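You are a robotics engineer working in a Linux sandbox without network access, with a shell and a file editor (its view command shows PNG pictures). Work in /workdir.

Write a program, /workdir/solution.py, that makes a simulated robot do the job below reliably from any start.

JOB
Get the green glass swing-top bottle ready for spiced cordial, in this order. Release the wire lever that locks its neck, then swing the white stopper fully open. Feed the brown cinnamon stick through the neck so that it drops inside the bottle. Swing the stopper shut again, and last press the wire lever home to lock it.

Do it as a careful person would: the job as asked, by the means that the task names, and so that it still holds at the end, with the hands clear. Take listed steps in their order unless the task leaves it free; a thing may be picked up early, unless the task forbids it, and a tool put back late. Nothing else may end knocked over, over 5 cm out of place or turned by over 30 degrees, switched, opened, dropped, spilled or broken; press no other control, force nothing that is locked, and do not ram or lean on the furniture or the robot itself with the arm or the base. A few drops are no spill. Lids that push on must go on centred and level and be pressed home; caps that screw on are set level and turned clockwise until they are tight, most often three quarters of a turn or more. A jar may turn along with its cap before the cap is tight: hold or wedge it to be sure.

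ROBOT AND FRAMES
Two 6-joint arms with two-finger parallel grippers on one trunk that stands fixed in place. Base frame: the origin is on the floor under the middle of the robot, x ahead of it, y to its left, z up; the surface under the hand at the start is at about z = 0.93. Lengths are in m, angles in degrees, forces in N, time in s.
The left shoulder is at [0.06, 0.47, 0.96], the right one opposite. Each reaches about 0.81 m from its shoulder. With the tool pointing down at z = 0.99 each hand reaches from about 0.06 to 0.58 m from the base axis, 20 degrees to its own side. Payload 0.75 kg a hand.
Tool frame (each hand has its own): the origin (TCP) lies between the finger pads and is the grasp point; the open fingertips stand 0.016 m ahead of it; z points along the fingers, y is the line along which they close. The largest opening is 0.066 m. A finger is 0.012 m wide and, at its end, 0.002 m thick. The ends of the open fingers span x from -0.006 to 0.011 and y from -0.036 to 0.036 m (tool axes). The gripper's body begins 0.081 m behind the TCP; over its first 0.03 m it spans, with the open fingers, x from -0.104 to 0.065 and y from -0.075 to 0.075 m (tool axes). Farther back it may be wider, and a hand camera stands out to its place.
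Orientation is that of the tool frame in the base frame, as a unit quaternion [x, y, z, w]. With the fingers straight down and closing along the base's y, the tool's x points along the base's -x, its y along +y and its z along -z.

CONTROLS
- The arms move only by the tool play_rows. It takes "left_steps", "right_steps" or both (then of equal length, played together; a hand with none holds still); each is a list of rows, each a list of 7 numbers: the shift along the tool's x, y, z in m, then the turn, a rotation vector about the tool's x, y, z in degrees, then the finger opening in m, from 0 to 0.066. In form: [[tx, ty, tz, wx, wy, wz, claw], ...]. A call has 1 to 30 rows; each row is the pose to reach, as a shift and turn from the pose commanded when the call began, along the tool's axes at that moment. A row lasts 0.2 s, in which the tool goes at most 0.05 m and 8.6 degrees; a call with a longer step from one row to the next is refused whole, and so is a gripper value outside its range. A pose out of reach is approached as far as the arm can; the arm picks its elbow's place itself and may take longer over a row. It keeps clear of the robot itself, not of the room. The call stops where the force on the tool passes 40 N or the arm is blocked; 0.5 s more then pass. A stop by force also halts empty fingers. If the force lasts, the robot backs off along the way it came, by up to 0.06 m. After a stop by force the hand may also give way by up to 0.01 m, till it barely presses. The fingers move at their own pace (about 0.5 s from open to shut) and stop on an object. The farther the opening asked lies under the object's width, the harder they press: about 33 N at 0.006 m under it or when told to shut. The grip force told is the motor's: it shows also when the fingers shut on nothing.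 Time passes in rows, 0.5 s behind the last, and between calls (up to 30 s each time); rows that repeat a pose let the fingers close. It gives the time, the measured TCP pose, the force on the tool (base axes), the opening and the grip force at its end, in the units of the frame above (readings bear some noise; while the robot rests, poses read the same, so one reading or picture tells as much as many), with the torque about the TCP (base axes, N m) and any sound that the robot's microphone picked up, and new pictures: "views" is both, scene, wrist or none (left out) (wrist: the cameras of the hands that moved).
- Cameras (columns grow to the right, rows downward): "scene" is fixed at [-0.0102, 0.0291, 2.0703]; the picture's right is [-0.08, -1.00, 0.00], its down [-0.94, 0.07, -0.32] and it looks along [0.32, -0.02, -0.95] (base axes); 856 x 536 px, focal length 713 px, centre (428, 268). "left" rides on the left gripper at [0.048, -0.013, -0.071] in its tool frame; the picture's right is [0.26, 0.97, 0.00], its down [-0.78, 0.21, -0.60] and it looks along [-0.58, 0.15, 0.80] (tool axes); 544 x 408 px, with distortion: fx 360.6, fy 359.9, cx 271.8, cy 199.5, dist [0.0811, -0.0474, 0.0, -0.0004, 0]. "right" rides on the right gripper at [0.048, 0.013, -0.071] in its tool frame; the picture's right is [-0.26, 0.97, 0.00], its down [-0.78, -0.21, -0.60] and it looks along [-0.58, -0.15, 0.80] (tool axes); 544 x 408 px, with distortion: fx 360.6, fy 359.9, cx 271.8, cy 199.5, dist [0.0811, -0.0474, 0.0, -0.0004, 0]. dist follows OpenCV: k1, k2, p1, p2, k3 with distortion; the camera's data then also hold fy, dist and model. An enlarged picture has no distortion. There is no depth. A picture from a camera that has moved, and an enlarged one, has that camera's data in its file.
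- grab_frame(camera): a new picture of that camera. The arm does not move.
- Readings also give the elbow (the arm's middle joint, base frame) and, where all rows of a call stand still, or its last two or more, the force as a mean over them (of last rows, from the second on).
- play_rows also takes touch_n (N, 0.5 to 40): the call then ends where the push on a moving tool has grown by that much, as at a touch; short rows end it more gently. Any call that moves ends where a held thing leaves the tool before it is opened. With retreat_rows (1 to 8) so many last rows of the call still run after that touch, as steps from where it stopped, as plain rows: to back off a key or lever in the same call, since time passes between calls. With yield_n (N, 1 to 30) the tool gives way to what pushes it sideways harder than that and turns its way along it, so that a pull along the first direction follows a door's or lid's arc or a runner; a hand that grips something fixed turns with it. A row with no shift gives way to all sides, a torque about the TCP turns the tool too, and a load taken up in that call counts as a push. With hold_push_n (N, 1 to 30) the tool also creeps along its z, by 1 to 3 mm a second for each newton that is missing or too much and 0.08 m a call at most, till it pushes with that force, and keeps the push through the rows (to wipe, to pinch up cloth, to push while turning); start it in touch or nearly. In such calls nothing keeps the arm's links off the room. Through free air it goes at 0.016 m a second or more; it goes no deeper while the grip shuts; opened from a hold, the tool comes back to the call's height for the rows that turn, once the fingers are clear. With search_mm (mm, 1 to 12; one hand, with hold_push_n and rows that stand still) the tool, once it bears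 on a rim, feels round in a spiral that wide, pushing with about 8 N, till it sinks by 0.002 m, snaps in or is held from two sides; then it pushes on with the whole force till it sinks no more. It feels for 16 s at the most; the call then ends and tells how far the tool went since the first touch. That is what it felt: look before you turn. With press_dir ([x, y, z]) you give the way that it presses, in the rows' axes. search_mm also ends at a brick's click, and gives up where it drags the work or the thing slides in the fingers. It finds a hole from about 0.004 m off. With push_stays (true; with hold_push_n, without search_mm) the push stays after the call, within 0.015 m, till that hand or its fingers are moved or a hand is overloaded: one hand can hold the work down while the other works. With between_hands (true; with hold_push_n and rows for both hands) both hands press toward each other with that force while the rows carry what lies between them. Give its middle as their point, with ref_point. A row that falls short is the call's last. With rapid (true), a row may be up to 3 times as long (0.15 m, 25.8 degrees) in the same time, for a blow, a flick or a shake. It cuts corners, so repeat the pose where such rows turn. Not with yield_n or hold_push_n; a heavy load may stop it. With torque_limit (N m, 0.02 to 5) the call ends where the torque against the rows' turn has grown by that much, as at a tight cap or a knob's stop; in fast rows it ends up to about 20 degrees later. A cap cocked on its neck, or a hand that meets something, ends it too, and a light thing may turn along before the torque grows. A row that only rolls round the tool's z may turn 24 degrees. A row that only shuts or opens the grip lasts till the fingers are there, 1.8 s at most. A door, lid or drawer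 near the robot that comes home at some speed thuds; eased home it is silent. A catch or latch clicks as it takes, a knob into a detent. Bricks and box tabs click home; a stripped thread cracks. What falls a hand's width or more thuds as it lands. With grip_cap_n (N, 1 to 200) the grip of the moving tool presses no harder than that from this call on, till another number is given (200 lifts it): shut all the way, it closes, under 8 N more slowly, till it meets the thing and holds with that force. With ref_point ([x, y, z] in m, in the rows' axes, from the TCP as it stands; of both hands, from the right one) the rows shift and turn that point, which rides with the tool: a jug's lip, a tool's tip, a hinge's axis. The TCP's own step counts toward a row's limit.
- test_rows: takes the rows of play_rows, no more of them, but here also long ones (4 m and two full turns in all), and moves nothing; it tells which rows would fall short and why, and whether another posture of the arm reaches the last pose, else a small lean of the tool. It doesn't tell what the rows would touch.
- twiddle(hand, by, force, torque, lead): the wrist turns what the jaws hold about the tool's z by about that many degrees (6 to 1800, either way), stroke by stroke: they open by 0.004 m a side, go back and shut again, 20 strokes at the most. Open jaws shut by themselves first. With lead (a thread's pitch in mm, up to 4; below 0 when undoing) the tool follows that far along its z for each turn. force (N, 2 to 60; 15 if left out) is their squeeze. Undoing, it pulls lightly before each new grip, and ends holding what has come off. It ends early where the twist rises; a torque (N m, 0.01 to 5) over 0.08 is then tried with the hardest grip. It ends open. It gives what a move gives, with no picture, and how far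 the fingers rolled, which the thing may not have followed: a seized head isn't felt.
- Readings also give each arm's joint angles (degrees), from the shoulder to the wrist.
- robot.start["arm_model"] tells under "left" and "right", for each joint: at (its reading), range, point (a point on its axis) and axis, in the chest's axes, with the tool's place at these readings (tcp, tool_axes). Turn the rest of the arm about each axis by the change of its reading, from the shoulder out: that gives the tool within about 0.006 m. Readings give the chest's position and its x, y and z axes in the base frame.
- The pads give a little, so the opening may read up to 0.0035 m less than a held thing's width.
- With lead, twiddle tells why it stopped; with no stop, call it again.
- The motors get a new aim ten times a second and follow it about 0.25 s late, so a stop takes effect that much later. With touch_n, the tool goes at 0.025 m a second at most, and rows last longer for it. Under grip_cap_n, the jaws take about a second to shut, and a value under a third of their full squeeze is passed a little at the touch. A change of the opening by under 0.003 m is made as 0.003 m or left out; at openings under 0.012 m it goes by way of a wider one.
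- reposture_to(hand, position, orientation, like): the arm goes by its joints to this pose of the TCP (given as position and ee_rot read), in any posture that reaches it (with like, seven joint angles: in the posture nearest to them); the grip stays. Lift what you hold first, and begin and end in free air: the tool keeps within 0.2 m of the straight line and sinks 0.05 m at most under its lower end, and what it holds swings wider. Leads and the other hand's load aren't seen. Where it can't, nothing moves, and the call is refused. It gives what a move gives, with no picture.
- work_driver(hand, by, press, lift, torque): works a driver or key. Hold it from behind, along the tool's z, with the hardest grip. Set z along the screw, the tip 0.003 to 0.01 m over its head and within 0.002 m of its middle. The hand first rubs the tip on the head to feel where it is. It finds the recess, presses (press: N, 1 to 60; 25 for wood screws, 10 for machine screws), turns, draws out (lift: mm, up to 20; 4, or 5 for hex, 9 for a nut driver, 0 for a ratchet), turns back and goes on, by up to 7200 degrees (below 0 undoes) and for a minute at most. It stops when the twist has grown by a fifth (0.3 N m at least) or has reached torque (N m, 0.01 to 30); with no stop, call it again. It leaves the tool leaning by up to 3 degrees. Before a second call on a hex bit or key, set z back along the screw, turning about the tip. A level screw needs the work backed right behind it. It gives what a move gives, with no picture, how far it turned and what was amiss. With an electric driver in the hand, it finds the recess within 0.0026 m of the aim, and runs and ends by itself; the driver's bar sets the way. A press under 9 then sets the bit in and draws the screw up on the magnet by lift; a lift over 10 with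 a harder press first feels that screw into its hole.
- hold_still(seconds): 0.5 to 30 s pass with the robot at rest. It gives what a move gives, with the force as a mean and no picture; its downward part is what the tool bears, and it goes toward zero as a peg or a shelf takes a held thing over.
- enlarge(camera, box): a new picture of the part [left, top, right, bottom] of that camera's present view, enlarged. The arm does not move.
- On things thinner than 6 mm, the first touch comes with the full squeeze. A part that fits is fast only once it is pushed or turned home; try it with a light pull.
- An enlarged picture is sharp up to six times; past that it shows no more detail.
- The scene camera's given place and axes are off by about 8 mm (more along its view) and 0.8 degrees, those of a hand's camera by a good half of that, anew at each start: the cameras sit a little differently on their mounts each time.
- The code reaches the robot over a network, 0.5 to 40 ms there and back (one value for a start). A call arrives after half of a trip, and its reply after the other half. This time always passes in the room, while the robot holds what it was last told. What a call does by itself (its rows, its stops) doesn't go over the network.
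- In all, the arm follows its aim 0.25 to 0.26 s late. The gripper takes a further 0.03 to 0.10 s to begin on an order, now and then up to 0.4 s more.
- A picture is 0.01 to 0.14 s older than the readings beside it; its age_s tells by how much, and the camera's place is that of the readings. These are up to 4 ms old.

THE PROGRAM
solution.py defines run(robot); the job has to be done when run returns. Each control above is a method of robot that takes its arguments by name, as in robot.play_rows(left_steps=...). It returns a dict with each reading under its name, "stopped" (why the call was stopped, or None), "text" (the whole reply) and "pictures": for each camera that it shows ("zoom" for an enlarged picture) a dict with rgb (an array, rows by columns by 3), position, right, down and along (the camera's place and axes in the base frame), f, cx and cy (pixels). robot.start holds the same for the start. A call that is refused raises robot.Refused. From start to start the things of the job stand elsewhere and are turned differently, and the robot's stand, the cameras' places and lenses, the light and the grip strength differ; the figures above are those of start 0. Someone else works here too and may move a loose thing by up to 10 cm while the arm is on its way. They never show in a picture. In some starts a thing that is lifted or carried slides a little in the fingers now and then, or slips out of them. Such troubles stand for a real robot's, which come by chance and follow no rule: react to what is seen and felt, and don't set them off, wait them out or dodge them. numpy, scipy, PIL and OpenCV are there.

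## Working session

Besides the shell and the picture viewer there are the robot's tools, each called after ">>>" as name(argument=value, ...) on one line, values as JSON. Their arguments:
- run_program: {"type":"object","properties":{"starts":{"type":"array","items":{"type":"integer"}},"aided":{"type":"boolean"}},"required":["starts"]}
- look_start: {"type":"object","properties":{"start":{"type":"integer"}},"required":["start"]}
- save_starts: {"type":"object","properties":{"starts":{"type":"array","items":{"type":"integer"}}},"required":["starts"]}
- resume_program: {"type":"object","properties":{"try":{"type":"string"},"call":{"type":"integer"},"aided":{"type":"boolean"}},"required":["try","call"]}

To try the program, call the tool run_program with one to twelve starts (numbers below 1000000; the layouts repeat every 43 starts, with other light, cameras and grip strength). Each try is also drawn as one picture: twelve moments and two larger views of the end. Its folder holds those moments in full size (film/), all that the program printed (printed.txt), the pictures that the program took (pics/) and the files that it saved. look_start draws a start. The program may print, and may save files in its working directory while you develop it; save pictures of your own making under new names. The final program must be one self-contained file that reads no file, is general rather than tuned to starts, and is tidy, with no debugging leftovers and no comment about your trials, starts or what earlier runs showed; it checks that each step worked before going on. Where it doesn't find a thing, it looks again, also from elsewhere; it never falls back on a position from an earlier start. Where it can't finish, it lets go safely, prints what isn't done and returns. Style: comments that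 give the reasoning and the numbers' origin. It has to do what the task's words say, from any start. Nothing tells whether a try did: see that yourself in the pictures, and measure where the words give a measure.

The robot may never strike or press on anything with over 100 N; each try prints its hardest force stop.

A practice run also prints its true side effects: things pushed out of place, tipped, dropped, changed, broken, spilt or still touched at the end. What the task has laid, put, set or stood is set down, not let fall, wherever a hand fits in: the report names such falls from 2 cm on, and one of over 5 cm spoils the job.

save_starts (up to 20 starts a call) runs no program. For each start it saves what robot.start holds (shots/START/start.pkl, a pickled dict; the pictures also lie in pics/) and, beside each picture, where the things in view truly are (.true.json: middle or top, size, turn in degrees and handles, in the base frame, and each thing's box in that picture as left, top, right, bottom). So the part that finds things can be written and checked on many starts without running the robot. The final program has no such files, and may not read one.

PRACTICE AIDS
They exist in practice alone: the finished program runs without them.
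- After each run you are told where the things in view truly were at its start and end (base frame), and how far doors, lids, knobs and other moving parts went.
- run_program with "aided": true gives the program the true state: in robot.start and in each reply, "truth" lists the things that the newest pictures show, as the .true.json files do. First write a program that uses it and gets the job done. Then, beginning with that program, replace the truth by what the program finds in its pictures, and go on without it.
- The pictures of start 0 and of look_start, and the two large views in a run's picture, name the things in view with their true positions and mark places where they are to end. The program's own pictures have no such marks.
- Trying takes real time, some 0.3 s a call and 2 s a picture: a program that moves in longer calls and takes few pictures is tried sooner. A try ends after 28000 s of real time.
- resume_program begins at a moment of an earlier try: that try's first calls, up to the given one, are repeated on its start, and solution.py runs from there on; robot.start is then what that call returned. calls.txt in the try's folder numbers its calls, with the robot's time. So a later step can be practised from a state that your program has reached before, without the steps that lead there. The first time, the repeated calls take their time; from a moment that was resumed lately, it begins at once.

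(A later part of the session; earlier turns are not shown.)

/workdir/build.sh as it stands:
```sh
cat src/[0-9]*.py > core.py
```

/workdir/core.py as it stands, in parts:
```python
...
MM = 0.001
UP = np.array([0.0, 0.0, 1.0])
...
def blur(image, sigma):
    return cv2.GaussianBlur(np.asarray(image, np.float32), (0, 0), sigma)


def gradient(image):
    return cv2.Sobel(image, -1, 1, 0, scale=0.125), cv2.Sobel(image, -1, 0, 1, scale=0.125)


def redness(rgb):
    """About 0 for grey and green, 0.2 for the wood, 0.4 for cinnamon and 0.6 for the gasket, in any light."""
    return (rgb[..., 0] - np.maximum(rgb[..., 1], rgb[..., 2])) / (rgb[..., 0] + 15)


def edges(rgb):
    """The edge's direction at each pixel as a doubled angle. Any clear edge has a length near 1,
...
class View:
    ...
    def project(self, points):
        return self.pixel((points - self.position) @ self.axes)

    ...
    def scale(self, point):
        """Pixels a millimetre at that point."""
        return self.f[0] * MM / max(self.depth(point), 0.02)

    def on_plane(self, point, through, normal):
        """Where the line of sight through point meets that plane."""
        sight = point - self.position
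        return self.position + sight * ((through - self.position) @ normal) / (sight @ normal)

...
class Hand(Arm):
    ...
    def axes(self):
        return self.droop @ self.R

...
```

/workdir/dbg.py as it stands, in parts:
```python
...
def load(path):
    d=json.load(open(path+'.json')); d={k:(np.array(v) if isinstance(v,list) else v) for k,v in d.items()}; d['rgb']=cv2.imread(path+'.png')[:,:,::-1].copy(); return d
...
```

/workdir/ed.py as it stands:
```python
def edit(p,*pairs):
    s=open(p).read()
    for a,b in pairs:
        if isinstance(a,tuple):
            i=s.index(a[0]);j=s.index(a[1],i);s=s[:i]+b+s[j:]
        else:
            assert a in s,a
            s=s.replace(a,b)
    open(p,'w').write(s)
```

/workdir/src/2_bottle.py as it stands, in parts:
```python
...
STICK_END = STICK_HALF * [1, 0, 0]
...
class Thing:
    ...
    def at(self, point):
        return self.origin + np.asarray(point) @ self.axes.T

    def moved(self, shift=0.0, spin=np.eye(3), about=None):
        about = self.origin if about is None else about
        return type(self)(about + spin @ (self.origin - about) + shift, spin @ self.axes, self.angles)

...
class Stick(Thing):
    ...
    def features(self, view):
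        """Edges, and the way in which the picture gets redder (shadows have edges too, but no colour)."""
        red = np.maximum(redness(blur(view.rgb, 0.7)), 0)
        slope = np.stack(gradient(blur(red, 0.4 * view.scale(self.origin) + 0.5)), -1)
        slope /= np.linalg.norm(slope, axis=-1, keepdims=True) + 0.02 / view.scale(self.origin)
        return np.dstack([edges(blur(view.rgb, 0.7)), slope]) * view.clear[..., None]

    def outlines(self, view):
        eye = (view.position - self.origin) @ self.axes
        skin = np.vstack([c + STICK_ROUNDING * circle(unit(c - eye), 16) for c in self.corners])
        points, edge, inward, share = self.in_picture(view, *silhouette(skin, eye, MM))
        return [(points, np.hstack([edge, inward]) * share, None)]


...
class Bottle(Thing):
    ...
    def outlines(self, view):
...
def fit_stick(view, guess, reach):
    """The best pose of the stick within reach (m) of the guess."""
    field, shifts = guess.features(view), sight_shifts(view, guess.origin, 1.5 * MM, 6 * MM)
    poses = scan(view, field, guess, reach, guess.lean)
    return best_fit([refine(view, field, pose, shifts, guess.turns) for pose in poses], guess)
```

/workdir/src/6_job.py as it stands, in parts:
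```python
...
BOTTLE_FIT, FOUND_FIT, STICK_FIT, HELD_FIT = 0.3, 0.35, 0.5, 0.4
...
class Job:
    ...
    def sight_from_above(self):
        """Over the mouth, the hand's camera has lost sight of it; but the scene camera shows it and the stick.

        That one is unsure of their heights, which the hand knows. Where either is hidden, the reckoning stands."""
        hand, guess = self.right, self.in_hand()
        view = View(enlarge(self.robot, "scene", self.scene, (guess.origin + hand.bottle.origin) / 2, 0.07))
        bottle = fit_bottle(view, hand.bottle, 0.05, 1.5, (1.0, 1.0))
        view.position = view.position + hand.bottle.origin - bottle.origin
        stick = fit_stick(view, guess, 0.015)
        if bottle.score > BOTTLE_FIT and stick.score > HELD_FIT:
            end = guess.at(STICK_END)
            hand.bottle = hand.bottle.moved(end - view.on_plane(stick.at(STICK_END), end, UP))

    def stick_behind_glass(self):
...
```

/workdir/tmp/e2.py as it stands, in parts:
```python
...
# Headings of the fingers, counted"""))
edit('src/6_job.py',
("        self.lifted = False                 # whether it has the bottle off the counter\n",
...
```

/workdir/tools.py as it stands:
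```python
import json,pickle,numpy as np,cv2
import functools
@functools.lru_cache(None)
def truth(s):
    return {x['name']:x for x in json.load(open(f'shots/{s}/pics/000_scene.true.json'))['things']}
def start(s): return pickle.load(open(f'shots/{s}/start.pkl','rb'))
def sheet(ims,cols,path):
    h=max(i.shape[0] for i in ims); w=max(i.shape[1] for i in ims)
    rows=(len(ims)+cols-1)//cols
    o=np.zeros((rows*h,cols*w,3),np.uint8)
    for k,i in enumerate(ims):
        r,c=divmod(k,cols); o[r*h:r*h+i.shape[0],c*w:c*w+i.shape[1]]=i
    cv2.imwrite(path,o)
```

```bash
cd /workdir && cat > tmp/e3.py <<'EOF'
from ed import edit
edit('src/2_bottle.py',
(("        \"\"\"Edges, and the way in which the picture gets redder","    def outlines(self, view):\n        eye = (view.position - self.origin) @ self.axes\n        skin"),
'''        """Edges next to something red, and the way in which the picture gets redder.

        Shadows and fingers have edges too, but no colour."""
        rgb, px = blur(view.rgb, 0.7), view.scale(self.origin)
        red = np.maximum(redness(rgb), 0)
        near_red = np.minimum(cv2.dilate(blur(red, 1.0), np.ones((2 * int(1.5 * px) + 1,) * 2)) / 0.25, 1)
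        slope = np.stack(gradient(blur(red, 0.4 * px + 0.5)), -1)
        slope /= np.linalg.norm(slope, axis=-1, keepdims=True) + 0.02 / px
        return np.dstack([edges(rgb) * near_red[..., None], slope]) * view.clear[..., None]

'''))
edit('src/6_job.py',
("""        if bottle.score > BOTTLE_FIT and stick.score > HELD_FIT:
            end = guess.at(STICK_END)
            hand.bottle = hand.bottle.moved(end - view.on_plane(stick.at(STICK_END), end, UP))
""","""        error = guess.at(STICK_END) - view.on_plane(stick.at(STICK_END), guess.at(STICK_END), UP)
        # Across the fingers the hand's camera was good to 4 mm, and only a clear fit may say otherwise.
        if bottle.score > BOTTLE_FIT and stick.score > (HELD_FIT if abs(error @ hand.axes[:, 1]) < 5 * MM else 0.6):
            hand.bottle = hand.bottle.moved(error)
"""))
EOF
PYTHONPATH=. python tmp/e3.py; sh build.sh; cat > t16.py <<'EOF'
from dbg import *
from multiprocessing import Pool
def one(f):
    v,g,e,t,n=pickle.load(open(f,'rb'))
    if not isinstance(g,Stick) or (isinstance(g,HeldStick) and v.size[0]!=544): return None
    s=fit_stick(v,g,*e[0],**e[1]);return f,type(g).__name__,v.size[0],n.score,s.score,np.linalg.norm(v.project(s.origin)-v.project(n.origin))/v.scale(n.origin)
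if __name__=='__main__':
    fs=sorted(glob.glob('runs/02[34]_start*/look*.pkl'))
    R=[r for r in Pool(2).map(one,fs) if r]
    for k in set(r[1:3] for r in R):
        for good in (1,0):
            A=np.array([r[3:] for r in R if r[1:3]==k and (r[3]>0.5)==good])
            if len(A): print(k,good,len(A),'old',A[:,0].min().round(2),A[:,0].max().round(2),'new',A[:,1].min().round(2),A[:,1].max().round(2),'shift',A[:,2].max().round(1))
    print([(r[0][5:],round(r[3],2),round(r[4],2)) for r in R if 0.4<r[4]<0.57])
EOF
time python t16.py
```

```text
('Stick', np.int64(544)) 1 71 old 0.59 0.79 new 0.59 0.79 shift 0.6
('Stick', np.int64(544)) 0 3 old 0.09 0.19 new 0.09 0.19 shift 0.3
('Stick', np.int64(856)) 1 55 old 0.6 0.74 new 0.6 0.74 shift 0.1
('Stick', np.int64(856)) 0 60 old 0.05 0.47 new 0.05 0.45 shift 13.6
('HeldStick', np.int64(544)) 1 83 old 0.79 0.88 new 0.78 0.88 shift 0.5
[('023_start10/look40.pkl', np.float64(0.46), np.float64(0.44)), ('023_start3/look44.pkl', np.float64(0.46), np.float64(0.43)), ('024_start19/look39.pkl', np.float64(0.46), np.float64(0.45))]
real	0m47.594s
user	1m22.037s
sys	0m1.305s
```

```bash
cd /workdir && ls && cat solution.py && cat build.sh && wc -l src/*.py && cat dbg.py
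```

```text
__pycache__
build.sh
bundle.py
core.py
dbg.py
ed.py
fing.py
fing2.py
lib.py
old
pics
runs
shots
solution.py
src
start0
t1.py
t10.py
t11.py
t12.py
t13.py
t14.py
t15.py
t16.py
t2.py
t3.py
t4.py
t5.py
t6.py
t7.py
t8.py
t9.py
tmp
tools.py
tune.py
import sys
sys.path.insert(0,'/workdir')
from dbg import *
def run(robot):
    robot=Tape(robot);hook()
    core.run(robot)
cat src/[0-9]*.py > core.py
  235 src/1_base.py
  287 src/2_bottle.py
   68 src/3_search.py
  259 src/4_arm.py
  245 src/5_poses.py
  601 src/6_job.py
 1695 total
from core import *
import core
from tools import *
import pickle,os,glob,sys
np.set_printoptions(precision=4, suppress=True, linewidth=160)
def load(path):
    d=json.load(open(path+'.json')); d={k:(np.array(v) if isinstance(v,list) else v) for k,v in d.items()}; d['rgb']=cv2.imread(path+'.png')[:,:,::-1].copy(); return d
def dots(im,uv,col=(0,255,0)):
    for p in np.reshape(uv,(-1,2)):
        if np.all(np.abs(p)<5000): cv2.circle(im,tuple(np.round(p).astype(int)),1,col,-1)
def things(t):
    if isinstance(t,dict): t=t.get('things',t)
    return {x['name']:x for x in t} if t else {}
def tr(t,short=0):
    T=things(t);o=''
    for k,n in (('apple bottle wire lever','lever'),('apple bottle stopper','stopper')):
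        if k in T: o+=f" {n[0].upper()}{T[k]['now']:.0f}"
    for k in ('apple bottle','cinnamon stick')[:2-short]:
        if k in T: o+=f" {(np.array(T[k]['centre'])*1000).round().astype(int)} y{wrap(T[k]['yaw']-90):.0f} t{T[k]['tilt']}"
    return o
CNT=[0];TAPE=[None]
def save(im,name):
    CNT[0]+=1;cv2.imwrite(f'v{CNT[0]:02d}_{name}.png',im)
def scene(robot,c,half=0.06):
    v=View(enlarge(robot,'scene',View(robot.start['pictures']['scene']),c,half));save(cv2.resize(v.rgb[:,:,::-1],(544,340)),'scene');print('scene',tr(robot.last_truth));return v
def show(run,cols=4,first=0,last=None,scale=0.75,pick=None):
    f=sorted(glob.glob(f'runs/{run}*/v*.png'),key=lambda x:int(x.split('/v')[-1].split('_')[0]))
    f=[x for x in f if int(x.split('/v')[-1].split('_')[0]) in pick] if pick else f[first:last];ims=[]
    for x in f:
        im=cv2.resize(cv2.imread(x),None,fx=scale,fy=scale,interpolation=cv2.INTER_AREA);cv2.putText(im,x.split('/')[-1][:-4],(4,16),0,0.55,(0,255,255),2);ims.append(im)
    sheet(ims,cols,'tmp/a.png')
def draw(view,b):
    im=view.rgb[:,:,::-1].copy()
    if b is not None:
      for (p,w,h),col in zip(b.outlines(view),((255,255,0),(0,255,255),(255,0,255),(255,0,0),(0,255,0))):
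        dots(im,view.project(b.at(p)),col)
    return im
def bs(b):
    return f"{(b.origin*1000).round().astype(int)} tilt {np.degrees(b.axes[:2,2]).round(1)} psi {b.facing:.0f}"+(f" L{b.lever:.0f} S{b.stopper:.0f}" if b.hinges else '')+f" ={b.score:.2f}"
def tape(run):
    f=open(glob.glob(f'/workdir/runs/{run}*/tape.pkl')[0],'rb');items=[]
    try:
        while True: items.append(pickle.load(f))
    except EOFError: pass
    return items
class Tape:
    """records replies; when resumed, replays those of the run named in tmp/resume.txt"""
    def __init__(self,robot):
        self.r=robot;self.Refused=robot.Refused;self.queue=[];self.n=0;self.last_truth=None
        self.start=robot.start;TAPE[0]=self
        self.f=open('tape.pkl','wb')
        if robot.start['time']>0:
            name,call=open('/workdir/tmp/resume.txt').read().split()
            items=tape(name)
            self.start=items[0];self.queue=items[1:int(call)+1]
            self.out=sys.stdout;sys.stdout=open(os.devnull,'w')
        pickle.dump(self.start,self.f);self.f.flush();self.last_truth=self.start.get('truth')
    def __getattr__(self,name):
        def call(**kw):
            if self.queue:
                n,rep=self.queue.pop(0)
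                if not self.queue: sys.stdout=self.out;print('-- live from call',self.n+2)
                if n!=name: sys.stdout=self.out;raise SystemExit(f'tape mismatch {n} {name} {self.n}')
            else: rep=getattr(self.r,name)(**kw)
            self.n+=1;pickle.dump((name,rep),self.f);self.f.flush()
            if rep.get('truth'): self.last_truth=rep['truth']
            if rep.get('stopped') or rep.get('heard'): log('STOP' if rep.get('stopped') else 'heard',rep.get('stopped') or '',rep.get('heard') or '')
            return rep
        return call
def log(*a):
    open('log.txt','a').write(' '.join(str(x) for x in (f'#{TAPE[0].n}',*a))+'\n')
def note(view,n,guess,extra=()):
    T=TAPE[0];t=things(T.last_truth)
    pickle.dump((view,guess,extra,t,n),open(f'look{CNT[0]+1:02d}.pkl','wb'))
    save(cv2.resize(draw(view,n),(544,408 if view.size[0]==544 else 340)),'b' if n.hinges else 's')
    log(f'v{CNT[0]}','d',((n.origin-guess.origin)*1000).round().astype(int),bs(n),'|',tr(T.last_truth,1) if n.hinges else tr({'things':[t['cinnamon stick']]}) if 'cinnamon stick' in t else '')
def hook():
    best=core.best_fit;last={};depth=[0]
    def wrap_fit(name):
        f=getattr(core,name)
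        def g(v,b,*a,**k):
            depth[0]+=1
            try: n=f(v,b,*a,**k)
            finally: depth[0]-=1
            if last.get('group') is None: note(v,n,b,(a,k))
            else: last['group'].append((n,v,b,(a,k)))
            return n
        setattr(core,name,g)
    wrap_fit('fit_bottle');wrap_fit('fit_stick')
    def grouped(name):
        f=getattr(Job,name)
        def g(self,*a,**k):
            last['group']=G=[];r=None
            try:
                r=f(self,*a,**k);return r
            finally:
                last['group']=None
                for kind in (Bottle,Stick):
                    H=[x for x in G if isinstance(x[0],kind)]
                    if H and not (name=='sight_from_above' and kind is Bottle and G[0][0].score>0.3):
                        n,v,b,e=max(H,key=lambda x:x[0].score);note(v,n,b,e)
                if name in('sight_held','sight_from_above') and G and self.right.gap>0.005:
                    r=self.stick_end()
                    T=things(TAPE[0].last_truth);rel=((np.array(T['cinnamon stick']['centre'])-T['apple bottle']['centre']-UP*0.104)*1000).round() if 'cinnamon stick' in T and 'apple bottle' in T else ''
                    log('   held',(self.held.origin*1000).round(1),self.held.axes[:,0].round(2),'out',round(stick_out(self.held)*1000,1),'end',(r*1000).round(1),'mid',((self.right.point(self.held.origin)-self.right.bottle.origin)*1000).round(),rel,'b=%.2f'%G[0][0].score)
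        setattr(Job,name,g)
    grouped('sight');grouped('sight_held');grouped('sight_from_above')
    follow=Arm.follow
    def logged(h,*a,**k):
        try: follow(h,*a,**k)
        finally: open('moves.txt','a').write(f"#{TAPE[0].n} {h.name[0]} p={h.p} e={((h.p-h.pose_at(h.goal)[0])*1000).round(1)} gap={h.gap} q={h.q.round(0)} sag={h.sag.round(1)} {k}\n")
    Arm.follow=logged
    for n in [n for n in vars(Job) if n[0]!='_' and n not in('sight','let_go','sight_held','sight_stick','overviews','scene_overview','stick_in','approach','withdraw','steady','set_down','over_stick','back_off','in_hand','keep_held','stick_end','sight_from_above','feed_depth','stick_behind_glass','carrier','recover')]:
        def wrapit(f,n):
            def g(self,*a,**k):
                log(n,*[np.round(x,3) if isinstance(x,(float,np.ndarray)) else getattr(x,'name','') for x in a])
                try: return f(self,*a,**k)
                except Trouble as e: log('TROUBLE',n,e);raise
            return g
        setattr(Job,n,wrapit(getattr(Job,n),n))
def mix(items,cols=4,scale=0.75):
    ims=[]
    for run,ns in items:
        for n in ns:
            x=glob.glob(f'runs/{run}/v{n:02d}_*.png')[0];im=cv2.resize(cv2.imread(x),None,fx=scale,fy=scale,interpolation=cv2.INTER_AREA);cv2.putText(im,f'{run[-7:]} v{n}',(4,16),0,0.55,(0,255,255),2);ims.append(im)
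    sheet(ims,cols,'tmp/a.png')
```

```bash
cd /workdir && cat src/1_base.py src/2_bottle.py
```

```text
"""Unlock and open a swing-top bottle, drop a cinnamon stick into it, then shut and lock it again.

Neither arm reaches the bottle from above, so both work on it from the side. The left hand stands the
bottle where the right one can get at its lever, and steadies it. The right hand works the lever and the
stopper and brings the stick. In the end the bottle is put back as it stood.

The arms' readings are off by more than the job allows, so each fine move is aimed with that hand's own
camera, by fitting an outline model of the bottle or the stick to its picture.
"""

import collections
import copy
import itertools

import cv2
import numpy as np
from scipy.ndimage import map_coordinates
from scipy.optimize import least_squares
from scipy.spatial.transform import Rotation

# Lengths are in metres and angles in degrees.
MM = 0.001
UP = np.array([0.0, 0.0, 1.0])
COUNTER_Z = 0.93
FULL_GAP = 0.066


class Trouble(Exception):
    """Something did not go as it should."""


# ---------------------------------------------------------------- geometry

def unit(v):
    v = np.asarray(v, float)
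    return v / np.linalg.norm(v, axis=-1, keepdims=True)


def wrap(angle):
    return (angle + 180.0) % 360.0 - 180.0


def turn(axis, angle):
    return Rotation.from_rotvec(np.multiply.outer(angle, np.asarray(axis, float)), degrees=True).as_matrix()


def heading(v):
    return float(np.degrees(np.arctan2(v[1], v[0])))


def rise(v):
    return float(np.degrees(np.arctan2(v[2], np.hypot(v[0], v[1]))))


def level(azimuth):
    return np.array([np.cos(np.radians(azimuth)), np.sin(np.radians(azimuth)), 0.0])


def flat_distance(a, b):
    return np.linalg.norm((a - b)[..., :2], axis=-1)


def onto(a, b):
    """The least turn that takes direction a to direction b."""
    return Rotation.align_vectors([b], [a])[0].as_matrix()


def tool_axes(azimuth, pitch, roll=0.0):
    """Fingers toward azimuth, pitched down by pitch; at roll 0 they close level, camera underneath."""
    z = level(azimuth) * np.cos(np.radians(pitch)) - UP * np.sin(np.radians(pitch))
    y = level(azimuth + 90)
    return np.column_stack([np.cross(y, z), y, z]) @ turn(UP, roll)


def circle(normal, count):
    """Unit vectors evenly spread round normal."""
    a = unit(np.cross(normal, [1.0, 0.0, 0.0] if abs(normal[2]) > 0.5 else UP))
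    t = np.linspace(0, 2 * np.pi, count, endpoint=False)[:, None]
    return np.cos(t) * a + np.sin(t) * np.cross(normal, a)


def along(corners, spacing):
    """Evenly spaced points on the line through these corners, and its direction at each."""
    length = np.r_[0, np.cumsum(np.linalg.norm(np.diff(corners, axis=0), axis=1))]
    t = np.arange(spacing / 2, length[-1], spacing)
    behind, points, ahead = (np.stack([np.interp(t + d, length, c) for c in np.transpose(corners)], 1)
                             for d in (-spacing / 2, 0, spacing / 2))
    return points, unit(ahead - behind)


# ---------------------------------------------------------------- pictures

def sample(image, uv):
    return map_coordinates(image, [uv[..., 1], uv[..., 0]], order=1, mode="nearest")


def look_up(image, uv):
    uv = uv.astype(np.float32)
    return cv2.remap(image, uv[..., 0], uv[..., 1], cv2.INTER_LINEAR, borderMode=cv2.BORDER_CONSTANT)


def blur(image, sigma):
    return cv2.GaussianBlur(np.asarray(image, np.float32), (0, 0), sigma)


def gradient(image):
    return cv2.Sobel(image, -1, 1, 0, scale=0.125), cv2.Sobel(image, -1, 0, 1, scale=0.125)


def redness(rgb):
    """About 0 for grey and green, 0.2 for the wood, 0.4 for cinnamon and 0.6 for the gasket, in any light."""
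    return (rgb[..., 0] - np.maximum(rgb[..., 1], rgb[..., 2])) / (rgb[..., 0] + 15)


def edges(rgb):
    """The edge's direction at each pixel as a doubled angle. Any clear edge has a length near 1,
    light on dark or dark on light, since glass and bright wire take their look from the room."""
    gx, gy = gradient(np.log(rgb + 20))
    xx, xy, yy = (gx * gx).sum(2), (gx * gy).sum(2), (gy * gy).sum(2)
    strength = np.sqrt(xx + yy)
    return np.stack([xx - yy, 2 * xy], -1) / ((strength + 1e-6) * (strength + 0.06))[..., None]


class View:
    """A picture with its camera, whose axes are right, down and along."""

    def __init__(self, pic, position=None, axes=None):
        self.rgb = pic["rgb"]
        self.position = np.asarray(pic["position"], float) if position is None else position
        self.axes = np.column_stack([pic["right"], pic["down"], pic["along"]]) if axes is None else axes
        self.f, self.centre = np.array([pic["f"], pic.get("fy", pic["f"])]), np.array([pic["cx"], pic["cy"]])
        self.dist = pic.get("dist")
        self.size = np.array(self.rgb.shape[1::-1])
        self.clear = np.ones(self.rgb.shape[:2], np.float32)

    def pixel(self, d):
        """Where a direction, in the camera's axes, falls in the picture."""
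        xy = d[..., :2] / np.maximum(d[..., 2:], 1e-3)
        if self.dist is not None:
            r2 = np.minimum((xy ** 2).sum(-1, keepdims=True), 1.5)
            xy = xy * (1 + r2 * (self.dist[0] + r2 * self.dist[1]))
        return self.centre + self.f * xy

    def project(self, points):
        return self.pixel((points - self.position) @ self.axes)

    def ray(self, uv):
        """The way from the camera to depth 1 at that pixel of an enlarged picture."""
        return self.axes @ np.r_[(uv - self.centre) / self.f, 1.0]

    def depth(self, point):
        return float((point - self.position) @ self.axes[:, 2])

    def scale(self, point):
        """Pixels a millimetre at that point."""
        return self.f[0] * MM / max(self.depth(point), 0.02)

    def on_plane(self, point, through, normal):
        """Where the line of sight through point meets that plane."""
        sight = point - self.position
        return self.position + sight * ((through - self.position) @ normal) / (sight @ normal)

    def hide(self, corners):
        """Mark the part of the picture that a convex body with these corners covers."""
        hull = cv2.convexHull(np.round(self.project(corners)).astype(np.int32))
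        cv2.fillConvexPoly(self.clear, hull, 0.0)
        cv2.polylines(self.clear, [hull], True, 0.0, int(2 * self.scale(corners[0])) + 1)

    def shows(self, uv):
        return sample(self.clear, uv) * np.all((uv >= 3) & (uv <= self.size - 4), -1) > 0.5

    def boundless(self):
        """The same camera with no edges to its picture and nothing in its way."""
        view = copy.copy(self)
        view.shows = lambda uv: np.ones(uv.shape[:-1], bool)
        return view


def enlarge(robot, camera, view, point, half):
    """A new picture of what lies within half (m) of point, or as near to that as the camera's field allows."""
    reach = np.clip(half / MM * view.scale(point) / view.size[1], 1 / 16, 1 / 2) * view.size
    middle = np.clip(view.project(point), reach, view.size - reach)
    box = [int(round(v)) for v in (*(middle - reach), *(middle + reach))]
    return robot.enlarge(camera=camera, box=box)["pictures"]["zoom"]


# ---------------------------------------------------------------- hand cameras

# A finger as the hand's camera sees it (tool axes, y from its pad): the four corners of its outline near
# the tip, measured in the cameras' pictures, and the same edges drawn on to where they leave the picture.
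FINGER_OUTLINE = np.array([[12.5, 13.6, -10.0], [7.9, 0.4, 16.0], [-2.2, 0.0, 15.1], [-11.4, 2.6, -10.0]]) * MM
FINGER_BODY = np.vstack([FINGER_OUTLINE, np.array([[18.7, 31.4, -45], [-24.2, 6.2, -45], [-24.2, 31.4, -45]]) * MM])
TIP = np.array([2.8, 0.0, 16.0]) * MM


def nominal_mount(side):
    """The camera's place and axes on the right (1) or left (-1) tool, from the robot's description."""
    ahead = unit([-0.5765, -0.153 * side, 0.8025])
    down = unit(np.cross(ahead, [-0.2565 * side, 0.9665, 0.0]))
    return np.array([0.048, 0.0125 * side, -0.071]), np.column_stack([np.cross(down, ahead), down, ahead])


def fit_mount(pic, side):
    """Where the camera really sits (it is some 4 mm off), from the dark open fingers against the counter.

    Gives the mount and the share of the fingers' outline that agrees with it."""
    view = View(pic)
    place, axes = nominal_mount(side)
    fingers = [along(((FINGER_OUTLINE + [0, FULL_GAP / 2, 0]) * [1, s, 1])[::-s], 2 * MM) for s in (-1, 1)]
    points, runs = (np.vstack(v) for v in zip(*fingers))

    def pixels(x, pts=points):
        return view.pixel((pts - place - x[:3] * MM) @ axes @ turn(x[3:], 1))

    x = np.zeros(6)
    out = unit(pixels(x, points + runs * MM) - pixels(x))[:, ::-1] * [1, -1]
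    # First every shift within 16 mm, for the greatest step from dark to light across the outline.
    steps = np.arange(-16.0, 16.1)
    shifts = np.stack(np.meshgrid(steps, steps, steps[::2]), -1).reshape(-1, 3) @ axes.T
    uv = view.pixel((points[::2] - place - shifts[:, None] * MM) @ axes)
    light = np.log(blur(view.rgb, 1.5).max(2) + 10)
    step = sample(light, uv + 3 * out[::2]) - sample(light, uv - 3 * out[::2])
    x[:3] = shifts[np.clip(step, -0.5, 0.5).mean(1).argmax()]
    # Then shift and turn (the mount's turn is off by about half a degree) onto the nearest edges.
    light = blur(view.rgb, 0.8).max(2)
    for reach in (7, 4, 2.5):
        line = pixels(x)[:, None] + out[:, None] * np.arange(-reach, reach + 0.01, 0.25)[:, None]
        step = sample(light, line + out[:, None]) - sample(light, line - out[:, None])
        edge, weight = line[np.arange(len(line)), step.argmax(1)], np.clip(step.max(1) / 15, 0, 1)
        fit = least_squares(lambda x: np.r_[weight * ((pixels(x) - edge) * out).sum(1), x[3:] / 0.5],
                            x, loss="soft_l1", f_scale=0.7)
        x = fit.x
    return (place + x[:3] * MM, axes @ turn(x[3:], 1)), np.mean((np.abs(fit.fun[:-3]) < 1.2) & (weight > 0.5))


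# ---------------------------------------------------------------- models

# The bottle, measured in enlarged pictures from several sides. Its origin is the middle of the seated
# gasket; x points to the lever's side and z up. Profiles are (radius, height).
MOUTH_Z = COUNTER_Z + 0.2065
GLASS_PROFILE = np.array([[14.0, -2.0], [13.2, -24.0], [33.6, -89.2], [33.6, -150.0]]) * MM
CAP_PROFILE = np.array([[11.9, 0.8], [11.1, 11.2], [10.3, 12.8], [8.4, 14.2], [3.0, 15.4]]) * MM
GASKET_RADIUS, GASKET_HALF, WIRE_HALF = 12.2 * MM, 0.7 * MM, 0.8 * MM
LEVER_WIRE = np.array([[1.0, 15.9, -17.3], [14.4, 15.1, -26.5], [27.0, 6.7, -40.9],
                       [27.0, -6.7, -40.9], [14.4, -15.1, -26.5], [1.0, -15.9, -17.3]]) * MM
BAIL_WIRE = np.array([[-12.0, 17.2, -17.2], [0.0, 16.8, 9.7], [0.0, -16.8, 9.7], [-12.0, -17.2, -17.2]]) * MM
LEVER_HINGE, STOPPER_HINGE = np.array([0.0, 0.0, -17.0]) * MM, np.array([-17.0, 0.0, -2.5]) * MM
HINGE_AXIS = np.array([0.0, -1.0, 0.0])
LEVER_OPEN, STOPPER_OPEN = 60.0, 130.0
# The stick is a bar with rounded edges; x runs along it and z is up as it lies.
STICK_HALF, STICK_ROUNDING = np.array([35.0, 4.5, 4.0]) * MM, 2.6 * MM
STICK_END = STICK_HALF * [1, 0, 0]


def swung(points, hinge, angle):
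    """Points of the lever or the stopper (bottle's axes) once it has opened by angle."""
    return (np.asarray(points) - hinge) @ turn(HINGE_AXIS, angle).T + hinge


def silhouette(points, eye, spacing):
    """The outline of a convex body's points as seen from eye, clockwise in the picture."""
    flat = unit(points - eye) @ circle(unit(points.mean(0) - eye), 4)[:2].T
    hull = points[cv2.convexHull(flat.astype(np.float32), returnPoints=False)[:, 0]]
    return along(np.vstack([hull, hull[:1]]), spacing)


class Thing:
    """A pose, the angles of its hinges, and how well it fitted a picture (0 to 1).

    A kind of thing gives features(view), an image of several channels, and outlines(view): for each of
    its parts the points that should show, the features wanted there, and the hinge they ride on."""

    hinges = ()
    # Under this much outline (about so many millimetres) a fit means little, and its score is marked down.
    least_outline = 120.0

    def __init__(self, origin, axes, angles=(0.0, 0.0)):
        self.origin, self.axes, self.angles = origin, axes, np.array(angles[:len(self.hinges)], float)
        self.score = 0.0

    @property
    def facing(self):
        return heading(self.axes[:, 0])

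    def at(self, point):
        return self.origin + np.asarray(point) @ self.axes.T

    def moved(self, shift=0.0, spin=np.eye(3), about=None):
        about = self.origin if about is None else about
        return type(self)(about + spin @ (self.origin - about) + shift, spin @ self.axes, self.angles)

    def in_picture(self, view, points, runs):
        """The points that show; at each the edge to expect, the way inward, and how much of it shows."""
        uv = view.project(self.at(points))
        keep = view.shows(uv)
        run = (view.project(self.at(points + runs * MM)) - uv)[keep] / view.scale(self.origin)
        length = np.linalg.norm(run, axis=1, keepdims=True) + 1e-6
        x, y = (run / length).T
        return points[keep], np.stack([y * y - x * x, -2 * x * y], 1), np.stack([-y, x], 1), np.minimum(length, 1)


class Stick(Thing):
    corners = np.stack(np.meshgrid(*[[-1, 1]] * 3), -1).reshape(-1, 3) * (STICK_HALF - STICK_ROUNDING)
    # How far a guess may be out: in its lean in the picture, and in its turns about its own axes.
    lean, turns = 5.0, (3.0, 2.0, 4.0)

    def features(self, view):
        """Edges next to something red, and the way in which the picture gets redder.

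        Shadows and fingers have edges too, but no colour."""
        rgb, px = blur(view.rgb, 0.7), view.scale(self.origin)
        red = np.maximum(redness(rgb), 0)
        near_red = np.minimum(cv2.dilate(blur(red, 1.0), np.ones((2 * int(1.5 * px) + 1,) * 2)) / 0.25, 1)
        slope = np.stack(gradient(blur(red, 0.4 * px + 0.5)), -1)
        slope /= np.linalg.norm(slope, axis=-1, keepdims=True) + 0.02 / px
        return np.dstack([edges(rgb) * near_red[..., None], slope]) * view.clear[..., None]

    def outlines(self, view):
        eye = (view.position - self.origin) @ self.axes
        skin = np.vstack([c + STICK_ROUNDING * circle(unit(c - eye), 16) for c in self.corners])
        points, edge, inward, share = self.in_picture(view, *silhouette(skin, eye, MM))
        return [(points, np.hstack([edge, inward]) * share, None)]


class HeldStick(Stick):
    """Between the flat pads it is free only to swing about y, and it may be seen end on."""

    lean, turns, least_outline = 0.0, (1.0, 3.0, 0.4), 80.0


class Bottle(Thing):
    hinges = (LEVER_HINGE, STOPPER_HINGE)

    @property
    def lever(self):
        return self.angles[0]

    @property
    def stopper(self):
        return self.angles[1]

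    def features(self, view):
        """Edges, and what is redder than its surroundings."""
        rgb = blur(view.rgb, 0.7)
        red = np.clip((redness(rgb) - 0.15) / 0.3, 0, 1)
        return np.dstack([edges(rgb), red - blur(red, 3 * view.scale(self.origin))]) * view.clear[..., None]

    def outlines(self, view):
        eye = (view.position - self.origin) @ self.axes
        eye_on_cap = swung(eye, STOPPER_HINGE, -self.stopper)
        parts = []

        def add(points, runs, hinge, edge_weight, red_weight=0.0):
            points, edge, _, share = self.in_picture(view, points, runs)
            parts.append((points, np.hstack([edge * edge_weight * share, red_weight * share]), hinge))

        for (points, runs), hinge in ((glass_outline(eye, self.stopper > 60), None),
                                      (wire_outline(swung(LEVER_WIRE, LEVER_HINGE, self.lever), eye), 0),
                                      (wire_outline(swung(BAIL_WIRE, STOPPER_HINGE, self.stopper), eye), 1)):
            free = ~behind_cap(swung(points, STOPPER_HINGE, -self.stopper), eye_on_cap)
            add(points[free], runs[free], hinge, 1.0)
        # The white cap and the red of its gasket are the surest marks, so they weigh more.
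        for (points, runs), weights in zip(stopper_outlines(eye_on_cap), ((1.5, 0.0), (1.0, 0.0), (0.0, 1.5))):
            add(swung(points, STOPPER_HINGE, self.stopper), swung(runs, 0, self.stopper), 1, *weights)
        return [part for part in parts if len(part[0])]


def behind_cap(points, eye):
    """Which points the cap hides from eye (the cap's axes)."""
    path = points[:, None] + unit(eye - points)[:, None] * np.arange(0, 70, 2)[:, None] * MM
    inside = flat_distance(path, 0) < CAP_PROFILE[0, 0]
    return (inside & (path[..., 2] > -MM) & (path[..., 2] < CAP_PROFILE[-2, 1])).any(1)


def stopper_outlines(eye):
    """From eye (the cap's axes): the cap's silhouette above the gasket, the gasket's rims, and its red band."""
    out = circle(UP, 56)
    points, runs = silhouette(np.vstack([out * r + UP * z for r, z in CAP_PROFILE]), eye, 1.2 * MM)
    on_gasket = points + (eye - points) * (points[:, 2] / (points[:, 2] - eye[2]))[:, None]
    keep = (points[:, 2] > 2 * MM) & ((eye[2] > 0) | (flat_distance(on_gasket, 0) > GASKET_RADIUS + 0.5 * MM))
    rim, round_rim = out * GASKET_RADIUS, np.cross(UP, out)
    lower, upper, near = rim - UP * GASKET_HALF, rim + UP * GASKET_HALF, ((eye - rim) * out).sum(1) > 0
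    low, high = near | (eye[2] < 0), near | (~behind_cap(upper, eye) & (eye[2] > 0))
    red = np.where(near[:, None], rim, upper) - out * 0.3 * MM
    return ((points[keep], runs[keep]),
            (np.vstack([lower[low], upper[high]]), np.vstack([round_rim[low], round_rim[high]])),
            (red[high], round_rim[high]))


def glass_outline(eye, is_open):
    """The sides of neck, shoulder and body that have a silhouette from eye, and the lip of the open mouth."""
    out = circle(UP, 44 * is_open)
    lines = [(out * GLASS_PROFILE[0, 0] + UP * GLASS_PROFILE[0, 1], np.cross(UP, out))]
    for (r0, z0), (r1, z1) in zip(GLASS_PROFILE, GLASS_PROFILE[1:]):
        cosine = (r0 + (r1 - r0) * (eye[2] - z0) / (z1 - z0)) / flat_distance(eye, 0)
        for side in (-1, 1) if abs(cosine) < 0.9 else ():
            out = level(heading(eye) + side * np.degrees(np.arccos(cosine)))
            lines.append(along([out * r0 + UP * z0, out * r1 + UP * z1], 2 * MM))
    return tuple(np.vstack(v) for v in zip(*lines))


def wire_outline(corners, eye):
    """Both edges of a wire, where it is not seen end on."""
    points, runs = along(corners, 2 * MM)
    side = np.cross(runs, unit(points - eye))
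    keep = np.linalg.norm(side, axis=1) > 0.3
    side = unit(side[keep]) * WIRE_HALF
    return np.vstack([points[keep] + side, points[keep] - side]), np.vstack([runs[keep]] * 2)


# ---------------------------------------------------------------- fitting

def scores(view, field, thing, parts, origins, axes, swings):
    """How well the thing's outlines lie on the picture in each of many nearby poses."""
    total = np.zeros(len(origins))
    for points, wanted, hinge in parts:
        pivot = np.zeros(3) if hinge is None else thing.hinges[hinge]
        spin = axes if hinge is None else axes @ turn(HINGE_AXIS, swings[:, hinge])
        uv = view.project((origins + axes @ pivot)[:, None] + (points - pivot) @ spin.transpose(0, 2, 1))
        total += look_up(field, uv).reshape(len(origins), -1) @ wanted.ravel() if len(points) else 0.0
    return total


def refine(view, field, first, shifts, turns, swings=()):
    """Cross-entropy search for the best pose, on less and less blurred features.

    How far it may be from the first: shifts (three vectors), turns about its own axes, swings of its hinges."""
    rng, count = np.random.default_rng(0), 6 + len(swings)
    mean, cover, thing = np.zeros(count), np.eye(count), first

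    def poses(x):
        axes = first.axes @ Rotation.from_rotvec(x[:, 3:6] * turns, degrees=True).as_matrix()
        return first.origin + x[:, :3] @ shifts, axes, first.angles + x[:, 6:] * swings

    for width, rounds in ((0.8, 5), (0.4, 5), (0.2, 7)):
        blurred, parts = blur(field, max(width * view.scale(first.origin), 0.6)), thing.outlines(view)
        for _ in range(rounds):
            x = mean + rng.standard_normal((300, count)) @ np.linalg.cholesky(cover + 0.02 ** 2 * np.eye(count)).T
            origins, axes, angles = poses(x)
            score = scores(view, blurred, thing, parts, origins, axes, angles - thing.angles) - 0.5 * (x ** 2).sum(1)
            best = x[np.argsort(-score)[:30]]
            cover = 0.35 * cover + 0.65 * (best - mean).T @ (best - mean) / len(best)
            mean = best.mean(0)
        thing = type(first)(*(v[0] for v in poses(mean[None])))
    thing.score = rate(view, blurred, thing)
    return thing


def rate(view, field, thing):
    parts = thing.outlines(view)
    most = sum(np.linalg.norm(half, axis=1).sum() for _, wanted, _ in parts for half in np.hsplit(wanted, [2]))
    score = scores(view, field, thing, parts, thing.origin[None], thing.axes[None], np.zeros((1, 2)))[0]
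    return score / max(most, thing.least_outline)


def sight_shifts(view, point, across, deep):
    """Two shifts across the line of sight and one along it."""
    sight = unit(point - view.position)
    return np.vstack([circle(sight, 4)[:2] * across, sight * deep])


def scan(view, field, guess, reach, lean):
    """Slide the outlines over the picture at several distances and leans; gives the best few poses."""
    px, middle, sight = view.scale(guess.origin), view.project(guess.origin), guess.origin - view.position
    # At 1.3 pixels a millimetre, with a margin: the thing's origin may lie outside the picture.
    shrink, half, margin = min(1.0, 1.3 / px), 90, 40
    small = blur(cv2.resize(field, None, fx=shrink, fy=shrink, interpolation=cv2.INTER_AREA), 0.8)
    small = np.pad(small, [(margin, margin)] * 2 + [(0, 0)])
    at = (np.stack(np.indices(small.shape[:2])[::-1], -1) - margin + 0.5) / shrink - 0.5
    parts = guess.outlines(view.boundless())
    points, wanted = (np.vstack([part[k] for part in parts]) for k in (0, 1))
    near = np.linalg.norm(points, axis=1) < 65 * MM
    # Distances go in steps of 5 %, which move the farthest wire by about its own width.
    most = min(0.7 * reach / view.depth(guess.origin), 0.35)
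    tried, maps = [], []
    for stretch in np.linspace(-most, most, 2 * int(most / 0.05 + 0.8) + 1) if most > 0.03 else (0.0,):
        for roll in (-lean, 0, lean) if lean > 2.5 else (0,):
            tried.append(guess.moved(sight * stretch, turn(unit(sight), roll)))
            uv = np.round((view.project(tried[-1].at(points[near])) - middle) * shrink + half).astype(int).clip(0, 2 * half)
            stencil = np.zeros((2 * half + 1, 2 * half + 1, field.shape[2]), np.float32)
            np.add.at(stencil, (uv[:, 1], uv[:, 0]), wanted[near])
            maps.append(sum(cv2.filter2D(small[..., k], -1, stencil[..., k], borderType=cv2.BORDER_CONSTANT)
                            for k in range(field.shape[2])))
    score = np.where(np.linalg.norm(at - middle, axis=-1) < reach / MM * px, np.max(maps, 0), -np.inf)
    found, best = [], score.max()
    while len(found) < 3 and score.max() > max(0.75 * best, 0):
        k = np.unravel_index(score.argmax(), score.shape)
        pose = tried[np.argmax([m[k] for m in maps])]
        found.append(pose.moved(view.position + view.ray(at[k]) * view.depth(pose.origin) - pose.origin))
        found[-1].score = score[k]
        score[np.linalg.norm(at - at[k], axis=-1) < 3 * px] = -np.inf
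    return found


def best_fit(fits, guess):
    return max(fits, key=lambda thing: thing.score, default=guess.moved())


def fit_bottle(view, guess, reach, lean, swings, any_facing=False):
    """The best pose within reach (m) of the guess; with any_facing, however the bottle is turned."""
    field = guess.features(view)
    spread = sight_shifts(view, guess.origin, 1.2 * MM, min(0.4 * reach, 5 * MM)), (lean, lean, 3.0), swings
    # Shut, all but the wires is round, so the scan finds the place even where the facing is wrong.
    spins = range(0, 360, 30) if any_facing and guess.stopper > 30 else [0]
    poses = [pose for spin in spins for pose in scan(view, field, guess.moved(spin=turn(UP, spin)), reach, lean)]
    fits = [refine(view, field, pose, *spread) for pose in sorted(poses, key=lambda pose: -pose.score)[:4]]
    if any_facing and fits:
        bottle, blurred = best_fit(fits, guess), blur(field, 0.8 * view.scale(guess.origin))
        turned = [bottle.moved(spin=turn(bottle.axes[:, 2], angle)) for angle in range(0, 360, 5)]
        score = np.array([rate(view, blurred, pose) for pose in turned])
        score[(score < np.roll(score, 1)) | (score < np.roll(score, -1))] = -np.inf
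        fits += [refine(view, field, turned[k], *spread) for k in np.argsort(-score)[:4]]
    return best_fit(fits, guess)


def fit_stick(view, guess, reach):
    """The best pose of the stick within reach (m) of the guess."""
    field, shifts = guess.features(view), sight_shifts(view, guess.origin, 1.5 * MM, 6 * MM)
    poses = scan(view, field, guess, reach, guess.lean)
    return best_fit([refine(view, field, pose, shifts, guess.turns) for pose in poses], guess)
```

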